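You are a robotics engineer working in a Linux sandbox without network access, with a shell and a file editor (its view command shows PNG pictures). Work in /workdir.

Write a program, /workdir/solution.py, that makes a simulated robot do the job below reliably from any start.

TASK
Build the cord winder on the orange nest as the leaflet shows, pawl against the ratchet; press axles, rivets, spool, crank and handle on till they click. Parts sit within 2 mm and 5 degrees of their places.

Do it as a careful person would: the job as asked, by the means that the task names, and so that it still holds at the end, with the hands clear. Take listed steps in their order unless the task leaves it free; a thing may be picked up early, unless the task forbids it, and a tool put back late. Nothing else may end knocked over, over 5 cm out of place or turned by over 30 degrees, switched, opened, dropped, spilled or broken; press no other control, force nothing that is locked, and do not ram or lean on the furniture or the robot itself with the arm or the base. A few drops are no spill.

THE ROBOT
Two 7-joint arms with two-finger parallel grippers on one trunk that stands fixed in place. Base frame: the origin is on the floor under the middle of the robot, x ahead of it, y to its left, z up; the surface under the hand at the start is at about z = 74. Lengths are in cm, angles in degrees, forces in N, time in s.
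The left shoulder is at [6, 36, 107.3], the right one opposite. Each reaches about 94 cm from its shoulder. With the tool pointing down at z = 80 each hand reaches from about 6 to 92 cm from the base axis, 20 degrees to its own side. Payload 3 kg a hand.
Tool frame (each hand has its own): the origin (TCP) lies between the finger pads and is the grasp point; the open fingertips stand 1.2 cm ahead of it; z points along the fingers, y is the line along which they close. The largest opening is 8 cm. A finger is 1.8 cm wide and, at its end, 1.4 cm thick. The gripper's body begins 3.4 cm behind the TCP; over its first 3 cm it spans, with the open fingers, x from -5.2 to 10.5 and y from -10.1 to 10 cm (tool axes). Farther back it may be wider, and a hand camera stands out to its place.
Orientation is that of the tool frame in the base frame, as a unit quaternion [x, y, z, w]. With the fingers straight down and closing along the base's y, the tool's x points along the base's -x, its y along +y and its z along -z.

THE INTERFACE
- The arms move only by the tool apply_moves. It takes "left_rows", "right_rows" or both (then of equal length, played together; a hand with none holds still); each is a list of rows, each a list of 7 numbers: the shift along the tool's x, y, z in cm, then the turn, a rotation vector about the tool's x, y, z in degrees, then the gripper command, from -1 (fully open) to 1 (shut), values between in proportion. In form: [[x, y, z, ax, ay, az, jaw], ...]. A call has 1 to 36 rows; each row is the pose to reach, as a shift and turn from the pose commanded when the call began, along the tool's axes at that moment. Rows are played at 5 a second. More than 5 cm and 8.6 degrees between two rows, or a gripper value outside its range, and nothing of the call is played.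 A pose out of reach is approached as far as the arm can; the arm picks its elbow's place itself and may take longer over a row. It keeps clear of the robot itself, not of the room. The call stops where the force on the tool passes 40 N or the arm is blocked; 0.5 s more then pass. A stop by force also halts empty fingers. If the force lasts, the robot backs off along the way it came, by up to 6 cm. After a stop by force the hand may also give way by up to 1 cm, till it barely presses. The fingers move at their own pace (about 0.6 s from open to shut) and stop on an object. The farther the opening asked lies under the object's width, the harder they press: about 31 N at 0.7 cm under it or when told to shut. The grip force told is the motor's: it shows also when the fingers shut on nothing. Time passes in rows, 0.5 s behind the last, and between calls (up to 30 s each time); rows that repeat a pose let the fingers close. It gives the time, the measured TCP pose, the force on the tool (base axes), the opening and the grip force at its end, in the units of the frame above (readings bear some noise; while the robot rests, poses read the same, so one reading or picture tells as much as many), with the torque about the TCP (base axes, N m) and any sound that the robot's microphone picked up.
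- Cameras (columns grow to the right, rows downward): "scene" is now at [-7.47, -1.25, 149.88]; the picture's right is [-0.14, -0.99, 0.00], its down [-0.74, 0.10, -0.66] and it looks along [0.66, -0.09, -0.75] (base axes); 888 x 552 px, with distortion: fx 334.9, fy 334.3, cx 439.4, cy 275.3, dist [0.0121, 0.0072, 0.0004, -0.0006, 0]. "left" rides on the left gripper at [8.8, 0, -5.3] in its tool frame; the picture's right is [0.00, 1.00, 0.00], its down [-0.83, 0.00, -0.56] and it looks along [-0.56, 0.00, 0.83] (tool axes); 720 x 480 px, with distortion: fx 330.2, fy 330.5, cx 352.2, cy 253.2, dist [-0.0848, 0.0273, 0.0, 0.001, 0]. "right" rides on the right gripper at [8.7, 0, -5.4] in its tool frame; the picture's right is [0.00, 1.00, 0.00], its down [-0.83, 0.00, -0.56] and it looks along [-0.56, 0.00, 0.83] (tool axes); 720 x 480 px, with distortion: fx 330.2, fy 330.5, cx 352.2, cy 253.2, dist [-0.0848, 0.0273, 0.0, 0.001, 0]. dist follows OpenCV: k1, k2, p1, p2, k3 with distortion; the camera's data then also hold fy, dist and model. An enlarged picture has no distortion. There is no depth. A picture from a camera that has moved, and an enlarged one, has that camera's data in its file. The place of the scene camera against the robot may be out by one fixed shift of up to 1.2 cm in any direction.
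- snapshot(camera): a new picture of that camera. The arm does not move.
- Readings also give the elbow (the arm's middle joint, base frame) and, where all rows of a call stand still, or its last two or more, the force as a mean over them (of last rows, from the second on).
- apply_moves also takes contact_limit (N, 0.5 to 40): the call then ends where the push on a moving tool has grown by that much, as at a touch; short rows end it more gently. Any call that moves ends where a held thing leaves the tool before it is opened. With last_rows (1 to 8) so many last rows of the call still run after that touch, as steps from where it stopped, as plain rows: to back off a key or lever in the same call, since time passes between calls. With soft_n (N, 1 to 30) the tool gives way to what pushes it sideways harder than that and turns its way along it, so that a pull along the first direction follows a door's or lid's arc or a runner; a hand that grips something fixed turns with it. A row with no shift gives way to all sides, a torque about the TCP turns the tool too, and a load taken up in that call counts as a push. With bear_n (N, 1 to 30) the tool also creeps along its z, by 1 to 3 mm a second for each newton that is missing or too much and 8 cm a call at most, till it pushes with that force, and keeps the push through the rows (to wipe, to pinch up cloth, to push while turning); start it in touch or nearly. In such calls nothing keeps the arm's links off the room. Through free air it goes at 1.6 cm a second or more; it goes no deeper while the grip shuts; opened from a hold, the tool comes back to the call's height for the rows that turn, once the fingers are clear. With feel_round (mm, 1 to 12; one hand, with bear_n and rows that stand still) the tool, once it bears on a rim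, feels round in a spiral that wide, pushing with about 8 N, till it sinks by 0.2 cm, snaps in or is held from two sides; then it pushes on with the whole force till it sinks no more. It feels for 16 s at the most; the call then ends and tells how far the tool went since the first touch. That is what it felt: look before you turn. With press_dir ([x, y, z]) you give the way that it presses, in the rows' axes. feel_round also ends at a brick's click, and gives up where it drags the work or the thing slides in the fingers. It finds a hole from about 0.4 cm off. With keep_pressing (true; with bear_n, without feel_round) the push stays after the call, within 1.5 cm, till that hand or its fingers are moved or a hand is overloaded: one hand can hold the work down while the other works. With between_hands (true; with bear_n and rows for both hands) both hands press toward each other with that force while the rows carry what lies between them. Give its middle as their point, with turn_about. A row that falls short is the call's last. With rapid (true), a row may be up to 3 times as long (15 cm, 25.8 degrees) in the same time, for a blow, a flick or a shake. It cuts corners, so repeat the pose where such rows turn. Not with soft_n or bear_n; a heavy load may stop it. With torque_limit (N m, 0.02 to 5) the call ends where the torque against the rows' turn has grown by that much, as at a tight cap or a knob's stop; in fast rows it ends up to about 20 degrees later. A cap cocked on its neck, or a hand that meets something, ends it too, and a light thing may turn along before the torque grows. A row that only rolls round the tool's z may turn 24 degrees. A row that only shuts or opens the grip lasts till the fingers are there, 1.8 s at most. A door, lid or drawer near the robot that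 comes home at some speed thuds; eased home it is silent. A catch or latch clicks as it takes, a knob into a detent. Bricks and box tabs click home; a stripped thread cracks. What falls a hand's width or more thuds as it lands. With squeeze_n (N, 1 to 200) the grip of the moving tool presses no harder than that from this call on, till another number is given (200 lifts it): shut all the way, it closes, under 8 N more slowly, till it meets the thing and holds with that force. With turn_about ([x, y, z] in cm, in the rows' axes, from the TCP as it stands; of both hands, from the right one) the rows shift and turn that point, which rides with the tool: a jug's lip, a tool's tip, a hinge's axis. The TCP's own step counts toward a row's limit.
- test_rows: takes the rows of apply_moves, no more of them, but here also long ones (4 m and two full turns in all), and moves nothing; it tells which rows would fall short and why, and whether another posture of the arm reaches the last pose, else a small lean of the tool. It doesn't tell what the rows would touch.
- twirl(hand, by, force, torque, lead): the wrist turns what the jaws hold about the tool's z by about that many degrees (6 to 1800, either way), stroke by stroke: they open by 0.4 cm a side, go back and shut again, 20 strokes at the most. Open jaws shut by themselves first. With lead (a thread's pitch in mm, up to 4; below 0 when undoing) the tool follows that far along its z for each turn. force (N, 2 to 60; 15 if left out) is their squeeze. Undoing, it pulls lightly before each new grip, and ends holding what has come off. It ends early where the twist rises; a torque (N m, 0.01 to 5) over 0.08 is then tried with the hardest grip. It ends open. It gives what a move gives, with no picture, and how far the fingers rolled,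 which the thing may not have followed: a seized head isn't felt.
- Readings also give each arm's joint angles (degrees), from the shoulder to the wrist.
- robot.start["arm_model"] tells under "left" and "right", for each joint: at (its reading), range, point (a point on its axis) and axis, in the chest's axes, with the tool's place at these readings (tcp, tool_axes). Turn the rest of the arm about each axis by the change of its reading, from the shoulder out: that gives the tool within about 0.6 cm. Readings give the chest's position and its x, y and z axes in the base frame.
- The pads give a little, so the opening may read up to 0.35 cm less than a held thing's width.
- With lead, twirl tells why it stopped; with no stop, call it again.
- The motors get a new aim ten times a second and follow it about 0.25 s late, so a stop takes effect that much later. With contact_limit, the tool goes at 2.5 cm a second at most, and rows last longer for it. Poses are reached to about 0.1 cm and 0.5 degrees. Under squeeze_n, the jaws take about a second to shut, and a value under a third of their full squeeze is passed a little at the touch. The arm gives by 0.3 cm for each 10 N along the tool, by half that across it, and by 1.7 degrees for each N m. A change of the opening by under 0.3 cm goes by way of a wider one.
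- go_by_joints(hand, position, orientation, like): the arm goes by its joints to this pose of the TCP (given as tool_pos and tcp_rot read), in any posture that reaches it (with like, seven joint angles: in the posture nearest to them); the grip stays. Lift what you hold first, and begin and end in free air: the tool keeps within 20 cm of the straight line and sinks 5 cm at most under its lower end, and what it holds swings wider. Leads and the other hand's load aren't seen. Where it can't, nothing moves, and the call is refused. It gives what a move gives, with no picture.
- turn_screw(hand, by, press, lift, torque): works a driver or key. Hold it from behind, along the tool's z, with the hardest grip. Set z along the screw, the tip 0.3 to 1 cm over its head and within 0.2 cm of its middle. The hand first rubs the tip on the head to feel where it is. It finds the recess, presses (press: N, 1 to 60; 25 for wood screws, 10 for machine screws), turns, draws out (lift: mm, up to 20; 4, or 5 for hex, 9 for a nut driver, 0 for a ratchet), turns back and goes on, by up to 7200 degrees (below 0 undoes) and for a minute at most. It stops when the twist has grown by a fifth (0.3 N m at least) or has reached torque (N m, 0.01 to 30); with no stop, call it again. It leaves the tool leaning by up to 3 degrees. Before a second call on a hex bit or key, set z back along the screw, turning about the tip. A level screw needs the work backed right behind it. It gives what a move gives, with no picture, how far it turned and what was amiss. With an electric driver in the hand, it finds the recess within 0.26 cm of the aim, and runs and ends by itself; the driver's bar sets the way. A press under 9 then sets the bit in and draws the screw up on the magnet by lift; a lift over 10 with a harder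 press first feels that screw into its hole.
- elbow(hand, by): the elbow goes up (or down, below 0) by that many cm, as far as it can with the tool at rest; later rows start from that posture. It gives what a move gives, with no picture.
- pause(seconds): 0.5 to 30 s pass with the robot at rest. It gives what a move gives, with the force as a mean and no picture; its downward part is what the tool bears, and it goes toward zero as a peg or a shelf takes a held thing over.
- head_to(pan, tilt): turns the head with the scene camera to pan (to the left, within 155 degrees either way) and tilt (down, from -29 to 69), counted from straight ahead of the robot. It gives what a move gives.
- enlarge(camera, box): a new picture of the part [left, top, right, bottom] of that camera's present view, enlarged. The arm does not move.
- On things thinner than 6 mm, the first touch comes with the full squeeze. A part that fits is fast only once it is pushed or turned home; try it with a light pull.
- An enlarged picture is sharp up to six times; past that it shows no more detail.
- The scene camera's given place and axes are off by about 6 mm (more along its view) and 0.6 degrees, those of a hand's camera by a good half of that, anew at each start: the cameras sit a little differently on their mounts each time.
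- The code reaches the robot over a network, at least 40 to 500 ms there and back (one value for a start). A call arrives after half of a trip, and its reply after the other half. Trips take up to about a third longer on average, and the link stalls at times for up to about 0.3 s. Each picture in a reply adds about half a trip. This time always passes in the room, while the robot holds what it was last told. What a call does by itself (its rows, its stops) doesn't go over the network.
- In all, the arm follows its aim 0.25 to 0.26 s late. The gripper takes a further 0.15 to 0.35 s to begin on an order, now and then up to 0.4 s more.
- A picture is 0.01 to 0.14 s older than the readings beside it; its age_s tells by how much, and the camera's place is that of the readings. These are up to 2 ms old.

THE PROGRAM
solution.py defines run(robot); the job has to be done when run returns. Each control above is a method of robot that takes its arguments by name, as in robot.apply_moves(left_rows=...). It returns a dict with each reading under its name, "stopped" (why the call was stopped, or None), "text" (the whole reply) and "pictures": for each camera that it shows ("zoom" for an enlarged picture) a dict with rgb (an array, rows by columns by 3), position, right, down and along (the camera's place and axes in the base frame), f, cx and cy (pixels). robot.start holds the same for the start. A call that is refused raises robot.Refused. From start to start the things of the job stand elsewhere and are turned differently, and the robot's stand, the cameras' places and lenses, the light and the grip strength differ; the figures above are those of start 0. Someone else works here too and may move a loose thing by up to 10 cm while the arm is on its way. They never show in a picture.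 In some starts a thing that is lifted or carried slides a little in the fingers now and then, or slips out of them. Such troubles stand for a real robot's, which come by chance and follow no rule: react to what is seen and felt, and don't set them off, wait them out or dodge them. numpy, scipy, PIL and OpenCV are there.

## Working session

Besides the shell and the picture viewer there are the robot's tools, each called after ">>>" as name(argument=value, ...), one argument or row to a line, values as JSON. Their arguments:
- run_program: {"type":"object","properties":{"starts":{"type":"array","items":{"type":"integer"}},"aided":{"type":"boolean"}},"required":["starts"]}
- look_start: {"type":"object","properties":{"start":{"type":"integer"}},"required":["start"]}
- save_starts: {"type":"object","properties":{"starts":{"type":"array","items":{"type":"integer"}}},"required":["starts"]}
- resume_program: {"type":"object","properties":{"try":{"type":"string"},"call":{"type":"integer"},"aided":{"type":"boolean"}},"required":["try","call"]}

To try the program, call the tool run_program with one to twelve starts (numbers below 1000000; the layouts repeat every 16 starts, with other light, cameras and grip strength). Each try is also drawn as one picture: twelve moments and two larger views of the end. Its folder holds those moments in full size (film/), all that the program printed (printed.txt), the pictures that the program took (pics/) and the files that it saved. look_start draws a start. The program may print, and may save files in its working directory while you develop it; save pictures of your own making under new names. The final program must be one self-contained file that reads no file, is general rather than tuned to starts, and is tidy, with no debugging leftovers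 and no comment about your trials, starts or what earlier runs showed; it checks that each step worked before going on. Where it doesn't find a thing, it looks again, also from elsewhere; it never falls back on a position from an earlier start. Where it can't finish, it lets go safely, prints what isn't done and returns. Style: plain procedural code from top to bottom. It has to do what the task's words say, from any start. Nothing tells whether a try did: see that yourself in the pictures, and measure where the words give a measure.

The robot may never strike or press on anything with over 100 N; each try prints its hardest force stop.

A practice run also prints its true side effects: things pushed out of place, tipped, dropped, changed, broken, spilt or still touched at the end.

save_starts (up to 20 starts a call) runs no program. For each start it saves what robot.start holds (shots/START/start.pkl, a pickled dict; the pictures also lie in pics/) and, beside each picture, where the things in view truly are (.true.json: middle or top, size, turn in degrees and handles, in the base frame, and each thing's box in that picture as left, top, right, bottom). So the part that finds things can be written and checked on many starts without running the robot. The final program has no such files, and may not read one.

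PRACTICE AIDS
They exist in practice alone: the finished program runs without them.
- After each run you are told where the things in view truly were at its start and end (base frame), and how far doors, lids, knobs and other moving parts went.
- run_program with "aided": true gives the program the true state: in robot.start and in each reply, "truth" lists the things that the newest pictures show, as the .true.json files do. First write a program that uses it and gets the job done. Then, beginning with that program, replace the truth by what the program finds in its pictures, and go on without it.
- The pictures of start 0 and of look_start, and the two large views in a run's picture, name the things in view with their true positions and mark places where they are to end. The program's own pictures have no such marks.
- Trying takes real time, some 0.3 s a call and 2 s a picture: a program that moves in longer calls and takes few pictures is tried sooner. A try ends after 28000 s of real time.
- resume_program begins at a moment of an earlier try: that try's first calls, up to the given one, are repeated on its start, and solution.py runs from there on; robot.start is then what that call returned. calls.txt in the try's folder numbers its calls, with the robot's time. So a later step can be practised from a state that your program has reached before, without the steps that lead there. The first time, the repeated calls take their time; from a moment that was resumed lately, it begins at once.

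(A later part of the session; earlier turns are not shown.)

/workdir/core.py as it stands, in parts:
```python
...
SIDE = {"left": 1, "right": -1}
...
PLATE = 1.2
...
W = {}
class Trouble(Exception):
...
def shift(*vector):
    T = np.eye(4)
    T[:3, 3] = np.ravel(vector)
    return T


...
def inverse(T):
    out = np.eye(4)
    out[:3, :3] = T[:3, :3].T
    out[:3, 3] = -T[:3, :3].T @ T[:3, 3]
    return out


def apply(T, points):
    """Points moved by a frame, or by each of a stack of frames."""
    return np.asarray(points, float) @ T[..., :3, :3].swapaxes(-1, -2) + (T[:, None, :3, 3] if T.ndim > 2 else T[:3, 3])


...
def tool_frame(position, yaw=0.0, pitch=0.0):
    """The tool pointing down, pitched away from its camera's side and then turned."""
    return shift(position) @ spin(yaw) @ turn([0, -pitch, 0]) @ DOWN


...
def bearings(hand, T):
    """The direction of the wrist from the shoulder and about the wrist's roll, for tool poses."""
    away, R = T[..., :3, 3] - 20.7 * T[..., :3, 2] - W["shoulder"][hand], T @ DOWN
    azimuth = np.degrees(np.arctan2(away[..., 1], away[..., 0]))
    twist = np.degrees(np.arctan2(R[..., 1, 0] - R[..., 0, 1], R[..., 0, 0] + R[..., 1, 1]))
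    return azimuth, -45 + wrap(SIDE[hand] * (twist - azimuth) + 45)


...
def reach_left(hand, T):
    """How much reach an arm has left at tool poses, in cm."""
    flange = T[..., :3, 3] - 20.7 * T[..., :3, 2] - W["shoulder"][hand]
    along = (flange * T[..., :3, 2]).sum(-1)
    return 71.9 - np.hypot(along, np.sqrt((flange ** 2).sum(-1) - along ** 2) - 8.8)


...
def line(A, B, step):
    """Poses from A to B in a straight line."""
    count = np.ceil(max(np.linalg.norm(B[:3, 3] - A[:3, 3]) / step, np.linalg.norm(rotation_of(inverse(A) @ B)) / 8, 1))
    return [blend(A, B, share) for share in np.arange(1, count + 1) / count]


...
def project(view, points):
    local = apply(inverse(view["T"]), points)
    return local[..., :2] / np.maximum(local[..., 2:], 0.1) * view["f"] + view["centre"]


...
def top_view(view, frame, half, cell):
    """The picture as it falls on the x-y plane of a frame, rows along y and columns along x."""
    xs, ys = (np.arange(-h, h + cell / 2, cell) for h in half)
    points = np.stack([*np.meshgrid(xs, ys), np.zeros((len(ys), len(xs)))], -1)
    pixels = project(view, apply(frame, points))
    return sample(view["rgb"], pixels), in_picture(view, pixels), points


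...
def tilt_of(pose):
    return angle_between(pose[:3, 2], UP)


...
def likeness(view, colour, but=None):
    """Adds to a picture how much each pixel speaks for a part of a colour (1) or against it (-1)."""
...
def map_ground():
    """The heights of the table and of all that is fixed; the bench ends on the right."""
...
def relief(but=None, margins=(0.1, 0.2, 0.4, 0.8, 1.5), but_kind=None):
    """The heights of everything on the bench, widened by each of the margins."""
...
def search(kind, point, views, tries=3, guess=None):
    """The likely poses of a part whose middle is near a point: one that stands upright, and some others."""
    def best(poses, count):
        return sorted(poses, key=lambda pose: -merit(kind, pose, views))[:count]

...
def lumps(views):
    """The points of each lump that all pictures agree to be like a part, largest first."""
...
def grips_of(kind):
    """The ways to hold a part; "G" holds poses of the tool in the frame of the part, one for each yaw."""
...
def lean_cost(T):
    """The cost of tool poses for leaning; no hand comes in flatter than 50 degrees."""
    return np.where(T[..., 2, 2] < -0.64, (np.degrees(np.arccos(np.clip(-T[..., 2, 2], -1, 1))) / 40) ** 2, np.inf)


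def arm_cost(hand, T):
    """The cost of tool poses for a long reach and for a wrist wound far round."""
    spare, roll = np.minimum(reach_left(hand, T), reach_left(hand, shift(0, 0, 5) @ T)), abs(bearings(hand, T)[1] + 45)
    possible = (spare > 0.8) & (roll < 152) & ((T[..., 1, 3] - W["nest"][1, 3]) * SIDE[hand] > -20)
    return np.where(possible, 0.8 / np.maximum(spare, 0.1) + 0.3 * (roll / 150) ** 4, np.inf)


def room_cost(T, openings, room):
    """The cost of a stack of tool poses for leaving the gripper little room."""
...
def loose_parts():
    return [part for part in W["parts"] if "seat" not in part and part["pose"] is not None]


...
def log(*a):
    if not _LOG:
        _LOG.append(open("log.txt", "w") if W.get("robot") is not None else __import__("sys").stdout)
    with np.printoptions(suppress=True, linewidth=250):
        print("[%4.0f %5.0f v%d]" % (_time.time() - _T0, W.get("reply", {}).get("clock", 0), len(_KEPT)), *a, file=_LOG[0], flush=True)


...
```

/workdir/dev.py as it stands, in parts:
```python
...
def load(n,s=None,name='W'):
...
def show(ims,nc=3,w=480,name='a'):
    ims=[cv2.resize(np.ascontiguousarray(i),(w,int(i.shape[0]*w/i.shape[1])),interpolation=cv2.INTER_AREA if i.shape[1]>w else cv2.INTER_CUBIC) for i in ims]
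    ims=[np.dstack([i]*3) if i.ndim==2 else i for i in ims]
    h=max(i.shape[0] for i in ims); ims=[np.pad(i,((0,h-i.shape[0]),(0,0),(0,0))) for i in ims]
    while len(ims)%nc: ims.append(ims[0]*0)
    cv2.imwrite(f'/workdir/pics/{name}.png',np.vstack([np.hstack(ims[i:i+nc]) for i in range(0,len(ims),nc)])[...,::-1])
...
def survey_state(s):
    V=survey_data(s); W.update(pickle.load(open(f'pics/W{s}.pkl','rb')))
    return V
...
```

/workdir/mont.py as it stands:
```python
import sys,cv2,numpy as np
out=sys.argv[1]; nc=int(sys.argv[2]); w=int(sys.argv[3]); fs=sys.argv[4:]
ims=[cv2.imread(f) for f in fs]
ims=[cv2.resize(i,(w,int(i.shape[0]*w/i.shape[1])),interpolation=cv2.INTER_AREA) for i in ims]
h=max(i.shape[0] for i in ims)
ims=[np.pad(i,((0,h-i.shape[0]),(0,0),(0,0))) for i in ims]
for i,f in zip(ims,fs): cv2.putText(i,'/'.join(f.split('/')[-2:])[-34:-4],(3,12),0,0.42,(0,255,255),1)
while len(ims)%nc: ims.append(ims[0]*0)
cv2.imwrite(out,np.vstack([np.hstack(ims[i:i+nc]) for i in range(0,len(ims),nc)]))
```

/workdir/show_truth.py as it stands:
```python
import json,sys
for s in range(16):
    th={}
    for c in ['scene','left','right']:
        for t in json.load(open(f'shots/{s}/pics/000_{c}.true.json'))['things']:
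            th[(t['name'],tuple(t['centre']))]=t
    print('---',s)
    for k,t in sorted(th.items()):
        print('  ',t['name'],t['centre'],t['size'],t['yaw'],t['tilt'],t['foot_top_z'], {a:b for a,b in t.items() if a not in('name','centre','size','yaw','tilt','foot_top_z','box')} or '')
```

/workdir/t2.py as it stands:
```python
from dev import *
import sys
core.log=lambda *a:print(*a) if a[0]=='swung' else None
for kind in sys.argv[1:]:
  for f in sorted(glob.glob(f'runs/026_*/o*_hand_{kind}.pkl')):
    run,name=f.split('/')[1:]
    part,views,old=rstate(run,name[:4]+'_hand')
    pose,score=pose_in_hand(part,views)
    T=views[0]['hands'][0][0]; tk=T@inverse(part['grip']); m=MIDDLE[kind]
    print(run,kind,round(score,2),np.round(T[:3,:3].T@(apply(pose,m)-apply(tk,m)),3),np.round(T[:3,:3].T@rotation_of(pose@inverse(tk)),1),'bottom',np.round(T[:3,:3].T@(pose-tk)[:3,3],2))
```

```bash
cd /workdir && for k in blue yellow green; do echo $k; timeout 100 python3 t.py $k; done; timeout 300 python3 t2.py blue yellow
```

```text
blue
026_start30 0.85; 026_start30 0.7; 026_start35 0.68; 026_start37 0.69; 026_start39 0.73; 026_start40 0.81; 026_start40 0.7; 
z 0.1 r 2.3 nz -0.67 731 0.021
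z 0.1 r 2.3 nz -0.33 1026 0.021
z 0.1 r 2.3 nz 0.00 371 0.060
z 0.2 r 2.3 nz 0.00 65 0.081
z 0.3 r 2.3 nz 0.00 66 0.090
z 0.4 r 2.3 nz 0.00 62 0.086
z 0.5 r 2.3 nz 0.00 384 0.078
z 0.5 r 2.3 nz 0.33 910 0.039
z 0.5 r 2.3 nz 0.67 497 0.042
z 0.6 r 2.2 nz 0.67 734 -0.024
yellow
026_start30 0.87; 026_start37 0.87; 026_start39 0.82; 026_start39 0.88; 026_start40 0.86; 
z 0.0 r 1.7 nz -0.67 616 -0.022
z 0.0 r 1.7 nz 0.00 186 0.052
z 0.1 r 1.7 nz 0.00 39 0.078
z 0.2 r 1.7 nz 0.00 38 0.081
z 0.3 r 1.7 nz 0.00 46 0.083
z 0.4 r 1.7 nz 0.00 35 0.086
z 0.5 r 1.7 nz 0.00 45 0.079
z 0.6 r 1.7 nz 0.00 167 0.063
z 1.3 r 1.1 nz 0.67 181 -0.018
green
026_start30 0.68; 026_start35 0.67; 026_start35 0.7; 026_start37 0.67; 026_start39 0.73; 026_start40 0.67; 
z 0.7 r 1.9 nz -0.67 542 -0.055
z 0.9 r 2.0 nz 0.00 75 0.071
z 1.0 r 2.0 nz 0.00 75 0.060
z 1.1 r 2.0 nz 0.00 73 0.080
z 1.2 r 2.0 nz 0.00 334 0.056
z 1.2 r 2.0 nz 0.33 777 0.029
z 1.2 r 2.0 nz 0.67 711 0.019
swung [ 0.   0.   1.5  1.5  4.7  1.6 14.2] [18.23 18.23 18.17 18.17 18.18 18.29 17.96] [0.66 0.66 0.61 0.61 0.63 0.62 0.65]
026_start30 blue 0.76 [ 0.156  0.    -0.01 ] [ 0.   0.  -0.1] bottom [ 0.16  0.   -0.01]
swung [ 0.   0.   1.   1.   1.3  1.3 12.9] [22.46 22.46 22.48 22.48 22.41 22.43 21.57] [0.61 0.61 0.62 0.62 0.67 0.7  0.56]
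026_start30 blue 0.78 [ 0.026  0.042 -0.006] [-1.3  0.1 -0.1] bottom [ 0.03  0.06 -0.01]
swung [ 0.   0.   1.   1.   0.7  1.  18.8] [23.64 23.64 23.61 23.61 23.7  23.66 20.32] [0.66 0.66 0.66 0.66 0.66 0.65 0.45]
026_start35 blue 0.76 [ 0.146 -0.    -0.012] [-0.  -0.   0.1] bottom [ 0.15 -0.   -0.01]
swung [ 0.   0.   1.8  1.8  3.5  3.6 12.8] [19.83 19.83 19.77 19.77 19.77 19.71 19.56] [0.64 0.64 0.65 0.65 0.69 0.68 0.62]
026_start37 blue 0.78 [ 0.007 -0.046 -0.005] [ 1.9 -3.1  2.1] bottom [-0.04 -0.08 -0.01]
swung [ 0.   0.   0.7  0.7  2.1  1.5 15. ] [23.57 23.57 23.59 23.59 23.49 23.55 21.15] [0.65 0.65 0.64 0.64 0.64 0.65 0.53]
026_start39 blue 0.76 [ 0.092 -0.     0.014] [-0.   0.  -0.2] bottom [ 0.09 -0.    0.01]
swung [ 0.   0.   1.2  1.2  3.2  4.1 11.7] [19.02 19.02 19.06 19.06 19.02 18.9  18.83] [0.65 0.65 0.63 0.63 0.7  0.68 0.62]
026_start40 blue 0.77 [ 0.05  0.05 -0.04] [-1.3 -2.9 -2. ] bottom [ 0.    0.07 -0.04]
swung [0.  0.  0.9 0.9 0.  0.8 8.1] [24.03 24.03 24.1  24.1  24.03 24.03 22.73] [0.66 0.66 0.64 0.64 0.66 0.68 0.52]
026_start40 blue 0.77 [ 0.082 -0.     0.017] [-0.  -0.   0.1] bottom [ 0.08 -0.    0.02]
swung [0.  0.  0.2 0.2 0.2 0.6 1.1] [17.52 17.52 17.53 17.53 17.53 17.52 17.47] [0.78 0.78 0.78 0.78 0.78 0.78 0.77]
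026_start30 yellow 0.84 [ 0.009 -0.    -0.015] [-0.   0.   0.1] bottom [ 0.01 -0.   -0.02]
swung [0.  0.  0.6 0.6 3.5 0.5 4.5] [17.15 17.15 17.21 17.21 17.32 17.22 17.29] [0.76 0.76 0.74 0.74 0.76 0.74 0.75]
026_start35 yellow 0.82 [ 0.028 -0.     0.029] [-0.5  0.  -1.9] bottom [ 0.03 -0.    0.03]
swung [ 0.   0.   4.3  4.2  4.6  4.5 18.2] [15.49 15.49 15.55 15.54 15.55 15.42 15.08] [0.74 0.74 0.78 0.78 0.79 0.69 0.63]
026_start37 yellow 0.85 [ 0.09  -0.035 -0.035] [-2.9 -3.6 -0.5] bottom [ 0.02  0.02 -0.04]
swung [ 0.   0.   1.8  1.8  4.2  5.6 13.4] [16.08 16.08 16.08 16.08 16.06 15.89 15.69] [0.72 0.72 0.72 0.72 0.72 0.65 0.64]
026_start39 yellow 0.82 [0.053 0.    0.014] [ 0.  -0.   0.9] bottom [0.05 0.   0.01]
swung [0.  0.  0.9 0.9 2.5 1.2 8.5] [16.96 16.96 16.91 16.91 16.91 16.92 16.55] [0.75 0.75 0.75 0.75 0.73 0.75 0.64]
026_start39 yellow 0.83 [-0.009 -0.     0.031] [0.  0.  0.9] bottom [-0.01 -0.    0.03]
swung [0.  0.  1.  1.  1.2 0.1 2.4] [17.58 17.58 17.71 17.71 17.71 17.68 17.53] [0.76 0.76 0.79 0.79 0.78 0.79 0.76]
026_start40 yellow 0.84 [ 0.034  0.031 -0.052] [ 0.1 -0.1  0.1] bottom [ 0.03  0.03 -0.05]
```

```bash
cd /workdir && python3 mont.py pics/a.png 1 1200 runs/026_start37/o104*hand*.jpg runs/026_start37/o113*hand*.jpg runs/026_start40/o040_hand*.jpg; sed -n '/PICK case/,$p' runs/026_start40/log.txt | grep -v "merits\|travel\|ends" | head -42 | cut -c8-170
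```

```text
 277 v43] PICK case left cost 1.33 w 1.0 lean 0 tip [-7.   -1.9   1.35]
 284 v43] play left 2 {} [79.09, 13.53, 80.04] miss [-0.    0.02 -0.03] F [0.6, 0.2, -0.3] w 2.42  
 286 v44] still there case 0.72 0.24
 286 v44] play left 1 {'contact_limit': 4.0} [79.09, 13.53, 79.56] miss [-0.    0.    0.02] F [-0.1, 0.5, 0.0] w 2.42  
 287 v44] play left 1 {'contact_limit': 4.0} [79.03, 13.63, 79.08] miss [-0.06  0.11  0.04] F [-0.3, -0.4, 0.4] w 2.42  
 288 v44] play left 1 {'contact_limit': 4.0} [79.02, 13.52, 78.47] miss [-0.1   0.04 -0.06] F [-0.2, 0.4, -0.6] w 2.42  
 289 v44] play left 1 {'contact_limit': 4.0} [79.14, 13.52, 78.1] miss [-0.    0.04  0.03] F [-0.2, -0.8, 0.8] w 2.42  
 290 v44] play left 1 {'contact_limit': 4.0} [79.1, 13.53, 77.46] miss [-0.02  0.06 -0.1 ] F [-0.4, 0.2, -0.1] w 2.42  
 291 v44] play left 1 {'contact_limit': 4.0} [79.04, 13.54, 77.1] miss [-0.08  0.08 -0.01] F [-0.1, 0.3, 0.4] w 2.42  
 292 v44] play left 1 {'contact_limit': 4.0} [79.15, 13.4, 76.6] miss [ 0.01 -0.05  0.  ] F [-1.0, 0.1, 0.1] w 2.42  
 293 v44] play left 1 {'contact_limit': 4.0} [79.15, 13.5, 76.59] miss [0.03 0.01 0.01] F [0.7, 0.0, -0.4] w 2.42  
 294 v44] play left 1 {'contact_limit': 4.0} [79.15, 13.5, 76.58] miss [0.05 0.   0.  ] F [-0.4, 0.4, -0.8] w 2.42  
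 295 v44] play left 1 {'contact_limit': 4.0} [79.05, 13.5, 76.58] miss [-0.02 -0.    0.01] F [0.7, 0.2, 0.5] w 2.42  
 296 v44] play left 2 {} [79.04, 13.5, 76.58] miss [-0.03 -0.    0.01] F [1.2, 0.1, -0.2] w 0.0  
 298 v44] play left 2 {} [79.04, 13.5, 76.58] miss [-0.03 -0.    0.01] F [0.4, 0.1, 0.3] w 2.39  
 300 v44] play left 8 {} [79.11, 13.53, 80.12] miss [0.08 0.03 0.04] F [0.5, -0.3, 0.0] w 2.39  
 304 v44] play left 2 {} [80.25, 9.29, 90.99] miss [-0.   -0.01  0.02] F [-0.3, 0.1, -0.5] w 8.0  
 316 v47] LOCATE case 0.44 [80.7   7.31 74.02] 0 TRUTH d [-0.   -5.19  0.02] tilt 0.0/0 yaw -89.7/-90.0
 316 v47] PICK case left cost 1.3 w 1.0 lean 0 tip [-7.   -1.9   1.35]
 323 v47] play left 2 {} [78.76, 14.34, 80.05] miss [ 0.    0.04 -0.02] F [-0.1, 0.5, -0.9] w 2.37  
 324 v48] still there case 0.77 0.33
 324 v48] play left 1 {'contact_limit': 4.0} [78.78, 14.31, 79.53] miss [ 0.02 -0.02 -0.02] F [-0.2, -0.2, 0.2] w 2.37  
 326 v48] play left 1 {'contact_limit': 4.0} [78.79, 14.33, 79.01] miss [ 0.04 -0.01 -0.06] F [0.5, 0.9, 0.1] w 2.37  
 327 v48] play left 1 {'contact_limit': 4.0} [78.79, 14.31, 78.48] miss [ 0.05 -0.02 -0.11] F [0.7, 0.0, -0.4] w 2.37  
 328 v48] play left 1 {'contact_limit': 4.0} [78.79, 14.3, 78.03] miss [ 0.06 -0.03 -0.09] F [-0.9, 0.3, -0.8] w 2.37  
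 329 v48] play left 1 {'contact_limit': 4.0} [78.71, 14.32, 77.63] miss [-0.   -0.01 -0.01] F [0.0, -0.6, -0.4] w 2.37  
 330 v48] play left 1 {'contact_limit': 4.0} [78.7, 14.31, 77.07] miss [-0.03 -0.01 -0.04] F [-0.2, -0.9, -0.5] w 2.37  
 331 v48] play left 1 {'contact_limit': 4.0} [78.73, 14.17, 76.63] miss [-0.03 -0.14  0.01] F [-0.1, 0.8, 0.0] w 2.37  
 332 v48] play left 1 {'contact_limit': 4.0} [78.72, 14.29, 76.6] miss [-0.05 -0.07  0.01] F [-1.3, -0.3, 0.4] w 2.37  
 333 v48] play left 2 {} [78.73, 14.29, 76.55] miss [-0.04 -0.07 -0.04] F [-0.2, 1.1, -0.1] w 0.0  
 335 v48] play left 2 {} [78.73, 14.29, 76.55] miss [-0.04 -0.07 -0.04] F [0.2, 0.1, -0.1] w 2.4  
 336 v48] play left 7 {} [78.73, 14.25, 80.01] miss [ 0.01 -0.04 -0.04] F [0.3, 1.0, -0.3] w 2.4  
 341 v48] play left 2 {} [80.72, 10.2, 90.98] miss [0.02 0.01 0.01] F [-0.1, 0.0, -0.6] w 7.97  
 353 v51] LOCATE case 0.5 [80.69  8.22 74.02] 0 TRUTH d [-0.01 -4.28  0.02] tilt 0.0/0 yaw 90.5/-90.0
 353 v51] PICK case left cost 1.53 w 1.0 lean 0 tip [7.   1.9  1.35]
 361 v51] play left 2 {} [78.75, 15.19, 80.12] miss [ 0.01 -0.01  0.05] F [0.5, 0.5, 0.7] w 2.4  
 363 v52] still there case 0.78 0.44
 363 v52] play left 1 {'contact_limit': 4.0} [78.68, 15.17, 79.72] miss [-0.07 -0.02  0.04] F [0.0, 0.0, -0.5] w 2.4  
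 365 v52] play left 1 {'contact_limit': 4.0} [78.77, 15.17, 79.19] miss [-0.   -0.03 -0.03] F [-0.4, 0.3, 0.7] w 2.4  
 366 v52] play left 1 {'contact_limit': 4.0} [78.78, 15.16, 78.77] miss [ 0.02 -0.05 -0.02] F [-0.8, -0.2, 1.2] w 2.4  
 367 v52] play left 1 {'contact_limit': 4.0} [78.76, 15.18, 78.43] miss [ 0.01 -0.05  0.08] F [-0.6, -0.1, 1.0] w 2.4  
 368 v52] play left 1 {'contact_limit': 4.0} [78.77, 15.16, 77.88] miss [ 0.03 -0.08  0.  ] F [0.0, -0.6, 0.0] w 2.4  
```

View /workdir/pics/a.png

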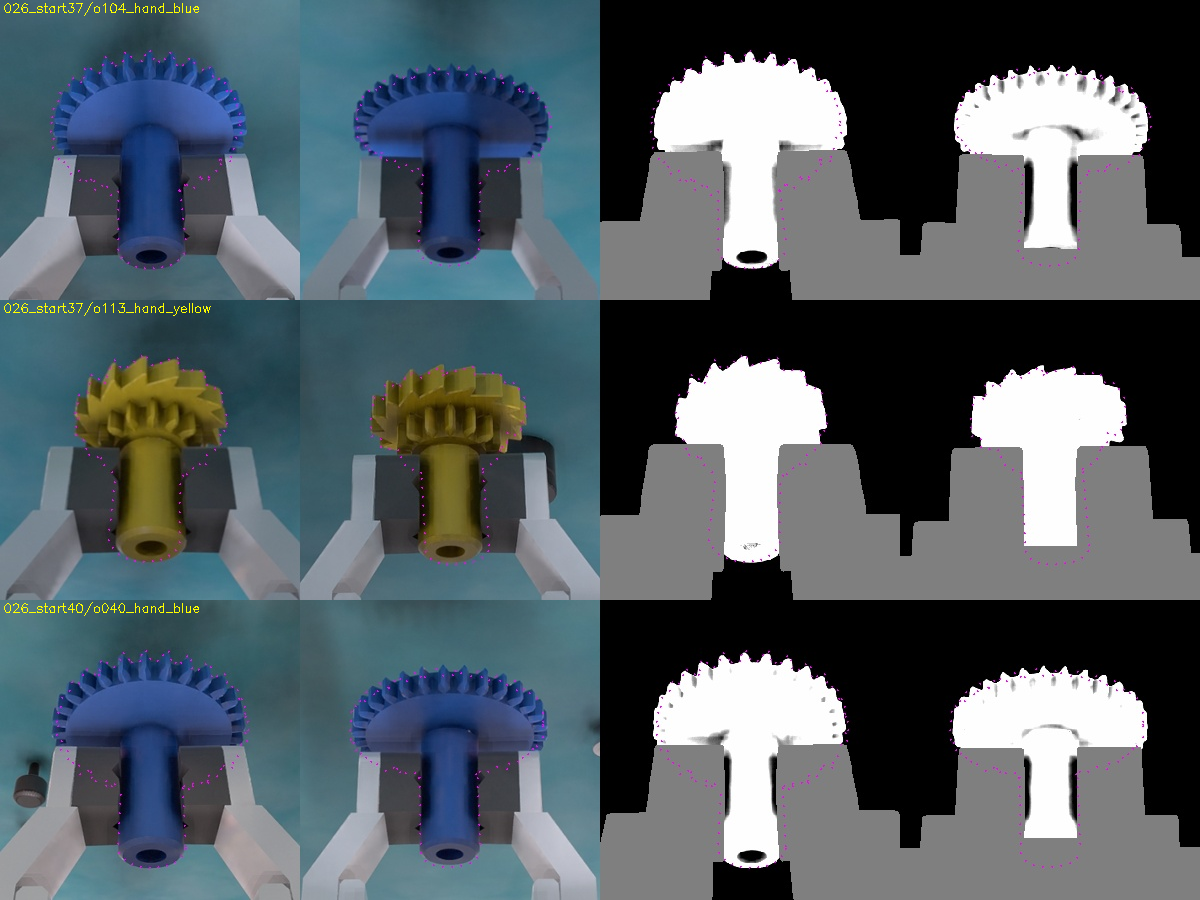

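```bash
cd /workdir && cat > t.py <<'E'
import glob,re,collections,numpy as np
L=collections.defaultdict(list); S=collections.defaultdict(list); H=collections.defaultdict(list)
for f in sorted(glob.glob('runs/02[3-9]_*/log.txt')):
    for l in open(f):
        m=re.search(r'LOCATE (\w+) ([\d.-]+)',l)
        if m:
            d=re.search(r'TRUTH d \[(.*?)\]',l); e=np.linalg.norm([float(x) for x in d[1].split()]) if d else 0
            L[m[1]].append('%.2f'%float(m[2])+('!' if e>0.3 else ''))
        m=re.search(r'still there (\w+) ([\d.-]+) ([\d.-]+)',l)
        if m: S[m[1]].append((float(m[3]),float(m[2])))
        m=re.search(r'IN HAND (\w+) score ([\d.-]+)',l)
        if m: H[m[1]].append(float(m[2]))
for k in L: print(k,len(L[k]),'LOC',' '.join(sorted(L[k])[:9]),'| still',sorted(S[k])[:8],'| hand',sorted(H[k])[:4])
E
python3 t.py; sed -n '/DRAG/,/PICK cover/p' runs/026_start30/log.txt | grep -v "merits\|travel\|ends\|play right 1 " | cut -c8-170; grep "LOCATE cover" runs/026_start30/log.txt | head -1
```

```text
green 14 LOC 0.68 0.69 0.70 0.71 0.72 0.74 0.74 0.74 0.75 | still [(0.54, 0.81), (0.54, 0.83), (0.56, 0.82), (0.56, 0.84), (0.6, 0.69), (0.66, 0.82), (0.66, 0.86), (0.67, 0.88)] | hand [0.76, 0.76, 0.78, 0.79]
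spacer 27 LOC 0.60 0.63 0.66 0.68 0.68 0.68 0.69 0.70 0.70 | still [(0.75, 0.88), (0.8, 0.59), (0.81, 0.6), (0.84, 0.6), (0.84, 0.62), (0.85, 0.82), (0.88, 0.71), (0.92, 0.71)] | hand [0.79, 0.8, 0.8, 0.8]
case 34 LOC 0.30! 0.44! 0.50! 0.53! 0.59! 0.69! 0.87 0.90 0.92 | still [(0.05, 0.15), (0.24, 0.72), (0.33, 0.77), (0.44, 0.78), (0.46, 0.78), (0.48, 0.78), (0.81, 0.84), (0.93, 0.92)] | hand [0.79, 0.84, 0.87, 0.9]
axle 87 LOC 0.67 0.68 0.72 0.72 0.72 0.72 0.72 0.73 0.74 | still [(0.73, 0.68), (0.83, 0.57), (0.87, 0.83), (0.87, 0.86), (0.87, 0.9), (0.88, 0.88), (0.9, 0.83), (0.9, 0.91)] | hand [0.78, 0.78, 0.78, 0.8]
blue 13 LOC 0.75 0.76 0.77 0.77 0.78 0.78 0.79 0.79 0.80 | still [(0.51, 0.92), (0.59, 0.89), (0.6, 0.88), (0.61, 0.89), (0.62, 0.89), (0.62, 0.9), (0.64, 0.89), (0.67, 0.92)] | hand [0.76, 0.76, 0.76, 0.77]
yellow 12 LOC 0.03! 0.82 0.83 0.84 0.84 0.84 0.84 0.85 0.86 | still [(0.67, 0.88), (0.78, 0.9), (0.81, 0.89), (0.81, 0.9), (0.82, 0.88), (0.82, 0.9), (0.84, 0.89), (0.85, 0.89)] | hand [0.81, 0.82, 0.82, 0.83]
pawl 30 LOC 0.64 0.67 0.70 0.70 0.72 0.81 0.81 0.84 0.85 | still [(0.63, 0.35), (0.76, 0.66), (0.78, 0.73), (0.82, 0.84), (0.83, 0.79), (0.83, 0.84), (0.83, 0.84), (0.84, 0.83)] | hand [0.89, 0.91, 0.91, 0.91]
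spool 8 LOC 0.73 0.78 0.80 0.81 0.83 0.84 0.86 0.88 | still [(0.56, 0.84), (0.63, 0.79), (0.64, 0.89), (0.66, 0.92), (0.85, 0.92), (0.93, 0.93)] | hand [0.81, 0.81, 0.86, 0.87]
cover 19 LOC 0.13! 0.13! 0.13! 0.15! 0.73 0.74 0.74 0.74 0.74 | still [(0.87, 0.89), (0.88, 0.77), (0.93, 0.88), (0.93, 0.89), (0.95, 0.9)] | hand [0.93, 0.94, 0.94, 0.94]
rivet 43 LOC 0.68 0.76 0.83 0.87 0.87 0.88 0.89 0.89 0.89 | still [(0.6, 0.85), (0.7, 0.81), (0.91, 0.81), (0.94, 0.82), (0.94, 0.87), (0.95, 0.71), (0.96, 0.84), (0.96, 0.88)] | hand [0.76, 0.87, 0.9, 0.91]
crank 8 LOC 0.69 0.76 0.76 0.77 0.80 0.80 0.81 0.83 | still [(0.74, 0.9), (0.86, 0.91), (0.89, 0.9), (0.93, 0.82), (0.96, 0.91), (0.98, 0.87)] | hand [0.93, 0.93, 0.95, 0.95]
handle 14 LOC 0.03 0.73 0.77 0.80 0.81 0.82 0.82 0.84 0.86 | still [(0.64, 0.89), (0.69, 0.9), (0.71, 0.89), (0.89, 0.9), (0.91, 0.92)] | hand [0.82, 0.82, 0.82, 0.86]
1613 v174] DRAG -1 4.5 right [80.9 -8.3 77.3] [ 0.29 -0.05 -0.96]
1638 v174] play right 2 {} [79.72, -8.06, 81.12] miss [0.01 0.02 0.03] F [0.0, 0.0, 0.2] w 0.01  
1650 v174] play right 16 {'contact_limit': 5} [80.17, -8.12, 77.35] miss [ 4.03 -0.68  0.09] F [0.1, 0.1, 0.3] w 0.01 stopped in row 4 (right hand): the force on t
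1651 v174] play right 6 {} [79.32, -7.92, 81.02] miss [ 0.    0.05 -0.16] F [0.4, -0.1, -0.3] w 0.01  
1656 v174] play right 2 {} [70.76, -4.1, 86.71] miss [-0.    0.04  0.06] F [-0.3, 0.3, 0.9] w 7.99  
1670 v177] LOCATE cover 0.83 [ 75.6  -12.95  73.99] 0 TRUTH d [-0.   -0.05  0.04] tilt 0.0/0 yaw -97.9/-98.0
1670 v177] DRAG -1 4.0 right [80.6 -8.1 77.1] [ 0.29 -0.04 -0.96]
1694 v177] play right 2 {} [79.42, -7.92, 80.95] miss [0.03 0.   0.05] F [-0.2, 0.3, 0.0] w 0.0  
1705 v177] play right 15 {'contact_limit': 5} [79.29, -7.89, 77.2] miss [ 3.   -0.4   0.13] F [0.1, -0.4, 0.5] w 0.0 stopped in row 7 (right hand): the force on th
1707 v177] play right 6 {} [78.37, -7.76, 80.86] miss [-0.07 -0.   -0.17] F [-0.6, 0.2, 0.1] w 0.0  
1712 v177] play right 2 {} [70.07, -4.08, 86.69] miss [-0.02 -0.    0.04] F [0.6, -0.8, 0.4] w 7.98  
1726 v180] LOCATE cover 0.86 [ 74.89 -12.8   73.99] 0 TRUTH d [-0.01 -0.    0.04] tilt 0.0/0 yaw -95.0/-95.0
1726 v180] DRAG -1 2.5 right [79.6 -7.7 77.3] [ 0.17 -0.02 -0.98]
1752 v180] play right 2 {} [78.91, -7.65, 81.25] miss [ 0.01 -0.02  0.03] F [-0.5, -0.6, 0.3] w 0.0  
1763 v180] play right 10 {'contact_limit': 5} [76.74, -7.47, 77.37] miss [-0.06 -0.02  0.09] F [-0.4, 0.0, 0.2] w 0.0  
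1766 v180] play right 6 {} [76.39, -7.39, 81.32] miss [0.03 0.05 0.01] F [-0.1, 0.3, 0.5] w 0.0  
1771 v180] play right 2 {} [68.7, -3.98, 86.63] miss [-0.01  0.04 -0.02] F [0.2, -0.5, 0.1] w 7.95  
1785 v183] LOCATE cover 0.84 [ 73.06 -12.77  73.99] 0 TRUTH d [-0.04  0.03  0.04] tilt 0.0/0 yaw -86.9/-87.0
1785 v183] PICK cover right cost 0.66 w 5.8 lean 0 tip [-0.    0.    1.45]
[1414  1613 v174] LOCATE cover 0.84 [ 76.04 -13.01  73.99] 0 TRUTH d [ 0.04 -0.01  0.04] tilt 0.0/0 yaw -100.1/-100.0
```

```bash
cd /workdir && cat > t.py <<'E'
from dev import *
V=load(26,18,'crash'); map_ground()
views=V[47:63]
for p in W['parts']: p['pose']=None
for k,c in (('blue','blue'),): pass
for v in views: likeness(v,'plain')
for pts in lumps(views)[:6]: print(len(pts)*0.016,pts.mean(0),pts.min(0),pts.max(0))
show([views[3]['rgb'],np.uint8(127+127*views[3]['like']),views[5]['rgb'],np.uint8(127+127*views[5]['like'])],2,600)
E
timeout 300 python3 t.py
```

```text
512.576 [80.872 -1.839 75.954] [ 75.417 -19.503  74.269] [85.824 14.097 78.269]
51.104 [39.784  1.042 75.583] [37.421 -1.319 74.269] [42.021  3.481 77.869]
17.584 [ 73.112 -36.357  75.241] [ 71.235 -37.706  74.269] [ 75.436 -35.107  76.669]
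3.7600000000000002 [70.304 26.329 75.826] [68.611 25.293 75.469] [71.412 27.692 76.669]
2.496 [53.244 24.706 75.253] [52.012 23.686 74.269] [54.412 25.886 76.669]
2.4 [57.444  1.352 75.392] [56.821  0.688 74.269] [58.021  1.888 77.469]
```

View /workdir/pics/a.png

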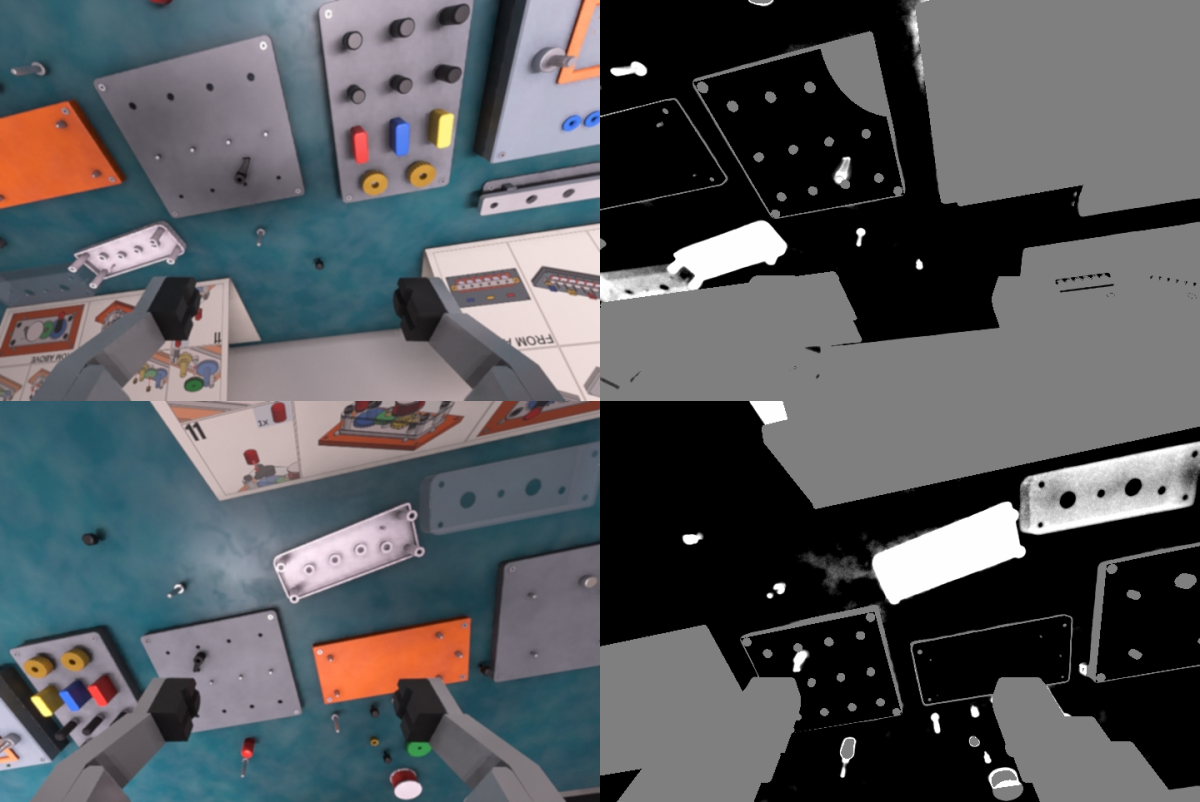

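```bash
cd /workdir && cat > t.py <<'E'
from dev import *
import sys
for f,kind in (('/tmp/trouble12601.pkl','rivet'),('/tmp/trouble12415.pkl','axle')):
    import mock, __main__
    __main__.Mock=mock.Mock
    W.clear(); W.update(pickle.load(open(f,'rb'))); map_ground()
    for p in loose_parts():
        if p['kind']==kind:
            print(kind,p['pose'][:3,3],tilt_of(p['pose']),'nest',W['nest'][:3,3],'in board',apply(inverse(W['board']),p['pose'][:3,3]), [ (h,reach_left(h,tool_frame(p['pose'][:3,3]+[0,0,2.5],0,0)).round(1)) for h in SIDE])
            room=relief(p); best=[]
            for g in grips_of(kind):
                T=p['pose']@g['G']; rc=room_cost(T,(g['width'],g['width']+.6),room); lc=lean_cost(T)
                for h in SIDE:
                    ac=arm_cost(h,T)
                    for k in np.flatnonzero(np.isfinite(rc+lc)): best.append((round(rc[k]+lc[k]+g['cost'],1),h,ac[k].round(1),reach_left(h,T[k]).round(1),bearings(h,T[k])[1].round(),T[k][:3,2].round(2),T[k][:3,0].round(1)))
            best.sort(key=lambda b:-b[3]); 
            for b in best[:5]: print('  ',b)
E
timeout 300 python3 t.py; python3 show_truth.py 2>/dev/null | head -0; python3 - <<'E'
import json
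for s in (12,15):
    th={}
    for c in ['scene','left','right']:
        for t in json.load(open(f'/workdir/shots/{s}/pics/000_{c}.true.json'))['things']: th[(t['name'],tuple(t['centre']))]=t
    print(s,[(k[0][-5:],k[1]) for k in th if k[1][0]>80])
E
```

```text
rivet [85.428 26.348 74.025] 0.0 nest [58.983  1.499 75.225] in board [-24.927   1.722   0.877] [('left', np.float64(-0.0)), ('right', np.float64(-20.8))]
axle [85.156 25.67  74.048] 0.0 nest [58.977  1.486 75.248] in board [-32.343   3.583   1.826] [('left', np.float64(0.2)), ('right', np.float64(-20.2))]
12 [('rivet', (85.5, 26.2, 74.9))]
15 [(' axle', (85.3, 25.5, 75.7))]
```

```bash
cd /workdir && cat > t.py <<'E'
from dev import *
ims=[]
for s in (12,15,0,4,9,13):
    V=survey_state(s)
    fr=W['nest']@shift(-30,22,-PLATE)
    acc=np.zeros((301,701,3)); n=np.zeros((301,701,1))
    for v in (V[7],V[3]):
        rgb,seen,pts=top_view(v,fr,(35,15),0.1)
        seen&=project(v,apply(fr,pts))[...,1]<330
        w=(seen&(n[...,0]==0))[...,None]; acc+=rgb*w; n+=w
    im=np.uint8(acc)[::-1].copy()
    for x in range(-65,6,5): cv2.line(im,((x+65)*10,0),((x+65)*10,8),(255,255,0)); cv2.putText(im,str(x),((x+65)*10,20),0,0.35,(255,255,0))
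    for y in range(10,37,5): cv2.putText(im,str(y),(0,300-(y-7)*10),0,0.35,(255,255,0))
    for x in (-21,0):
        p=apply(inverse(fr)@W['board'],[x,0,0]); cv2.circle(im,(int(350+p[0]*10),int(150-p[1]*10)),4,(255,0,0),-1)
    ims.append(im)
show(ims,2,700)
E
timeout 300 python3 t.py
```

```text
(no output)
```

View /workdir/pics/a.png

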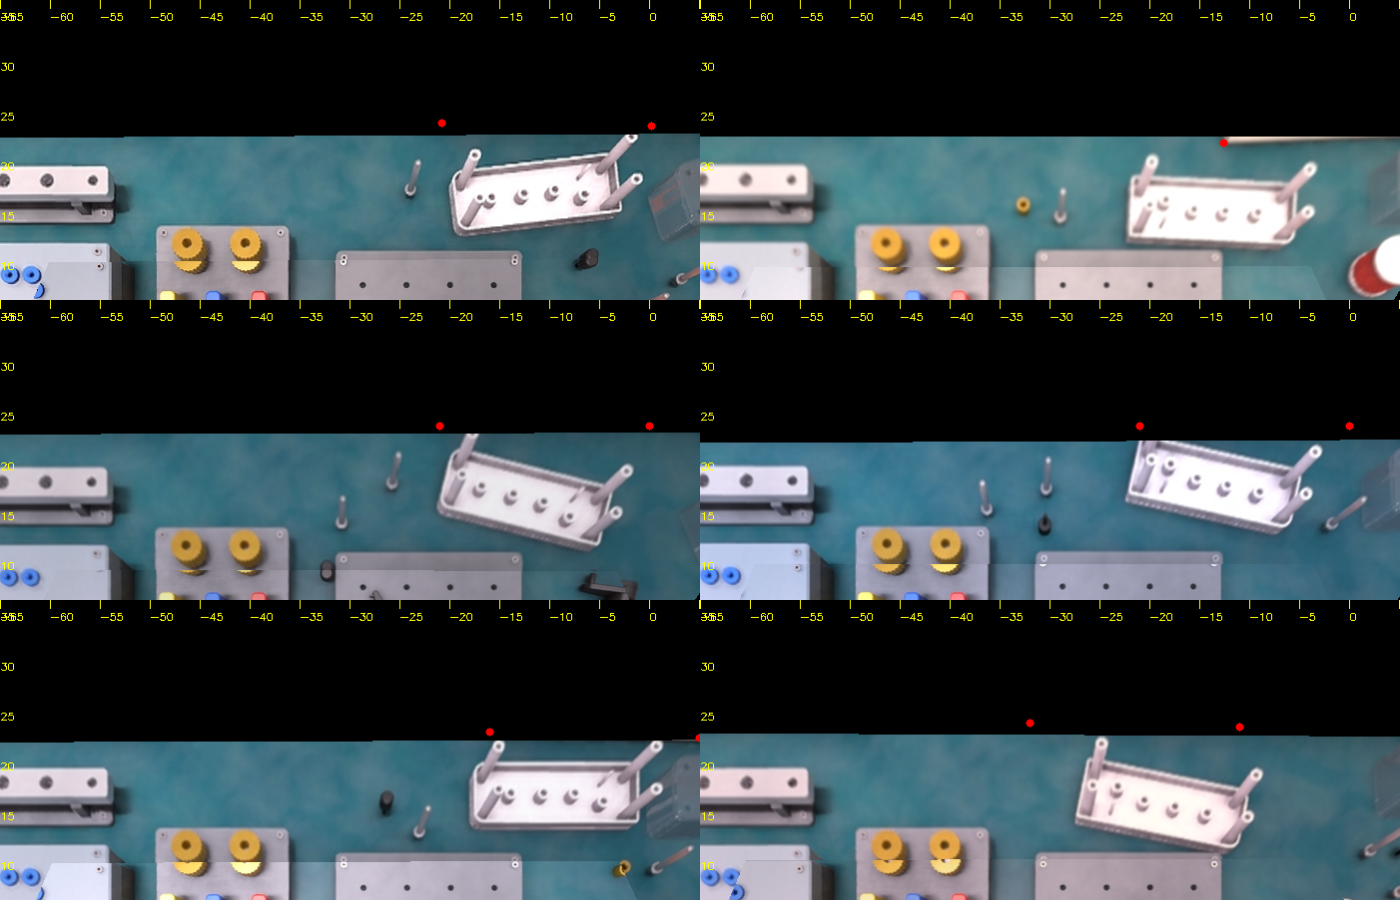

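```bash
cd /workdir && sed -i 's/for v in (V\[7\],V\[3\]):/for v in (V[4],V[5]):/; s/seen&=project(v,apply(fr,pts))\[...,1\]<330/pass/; s/for s in (12,15,0,4,9,13)/for s in (12,15,13,4)/' t.py && timeout 300 python3 t.py
```

```text
(no output)
```

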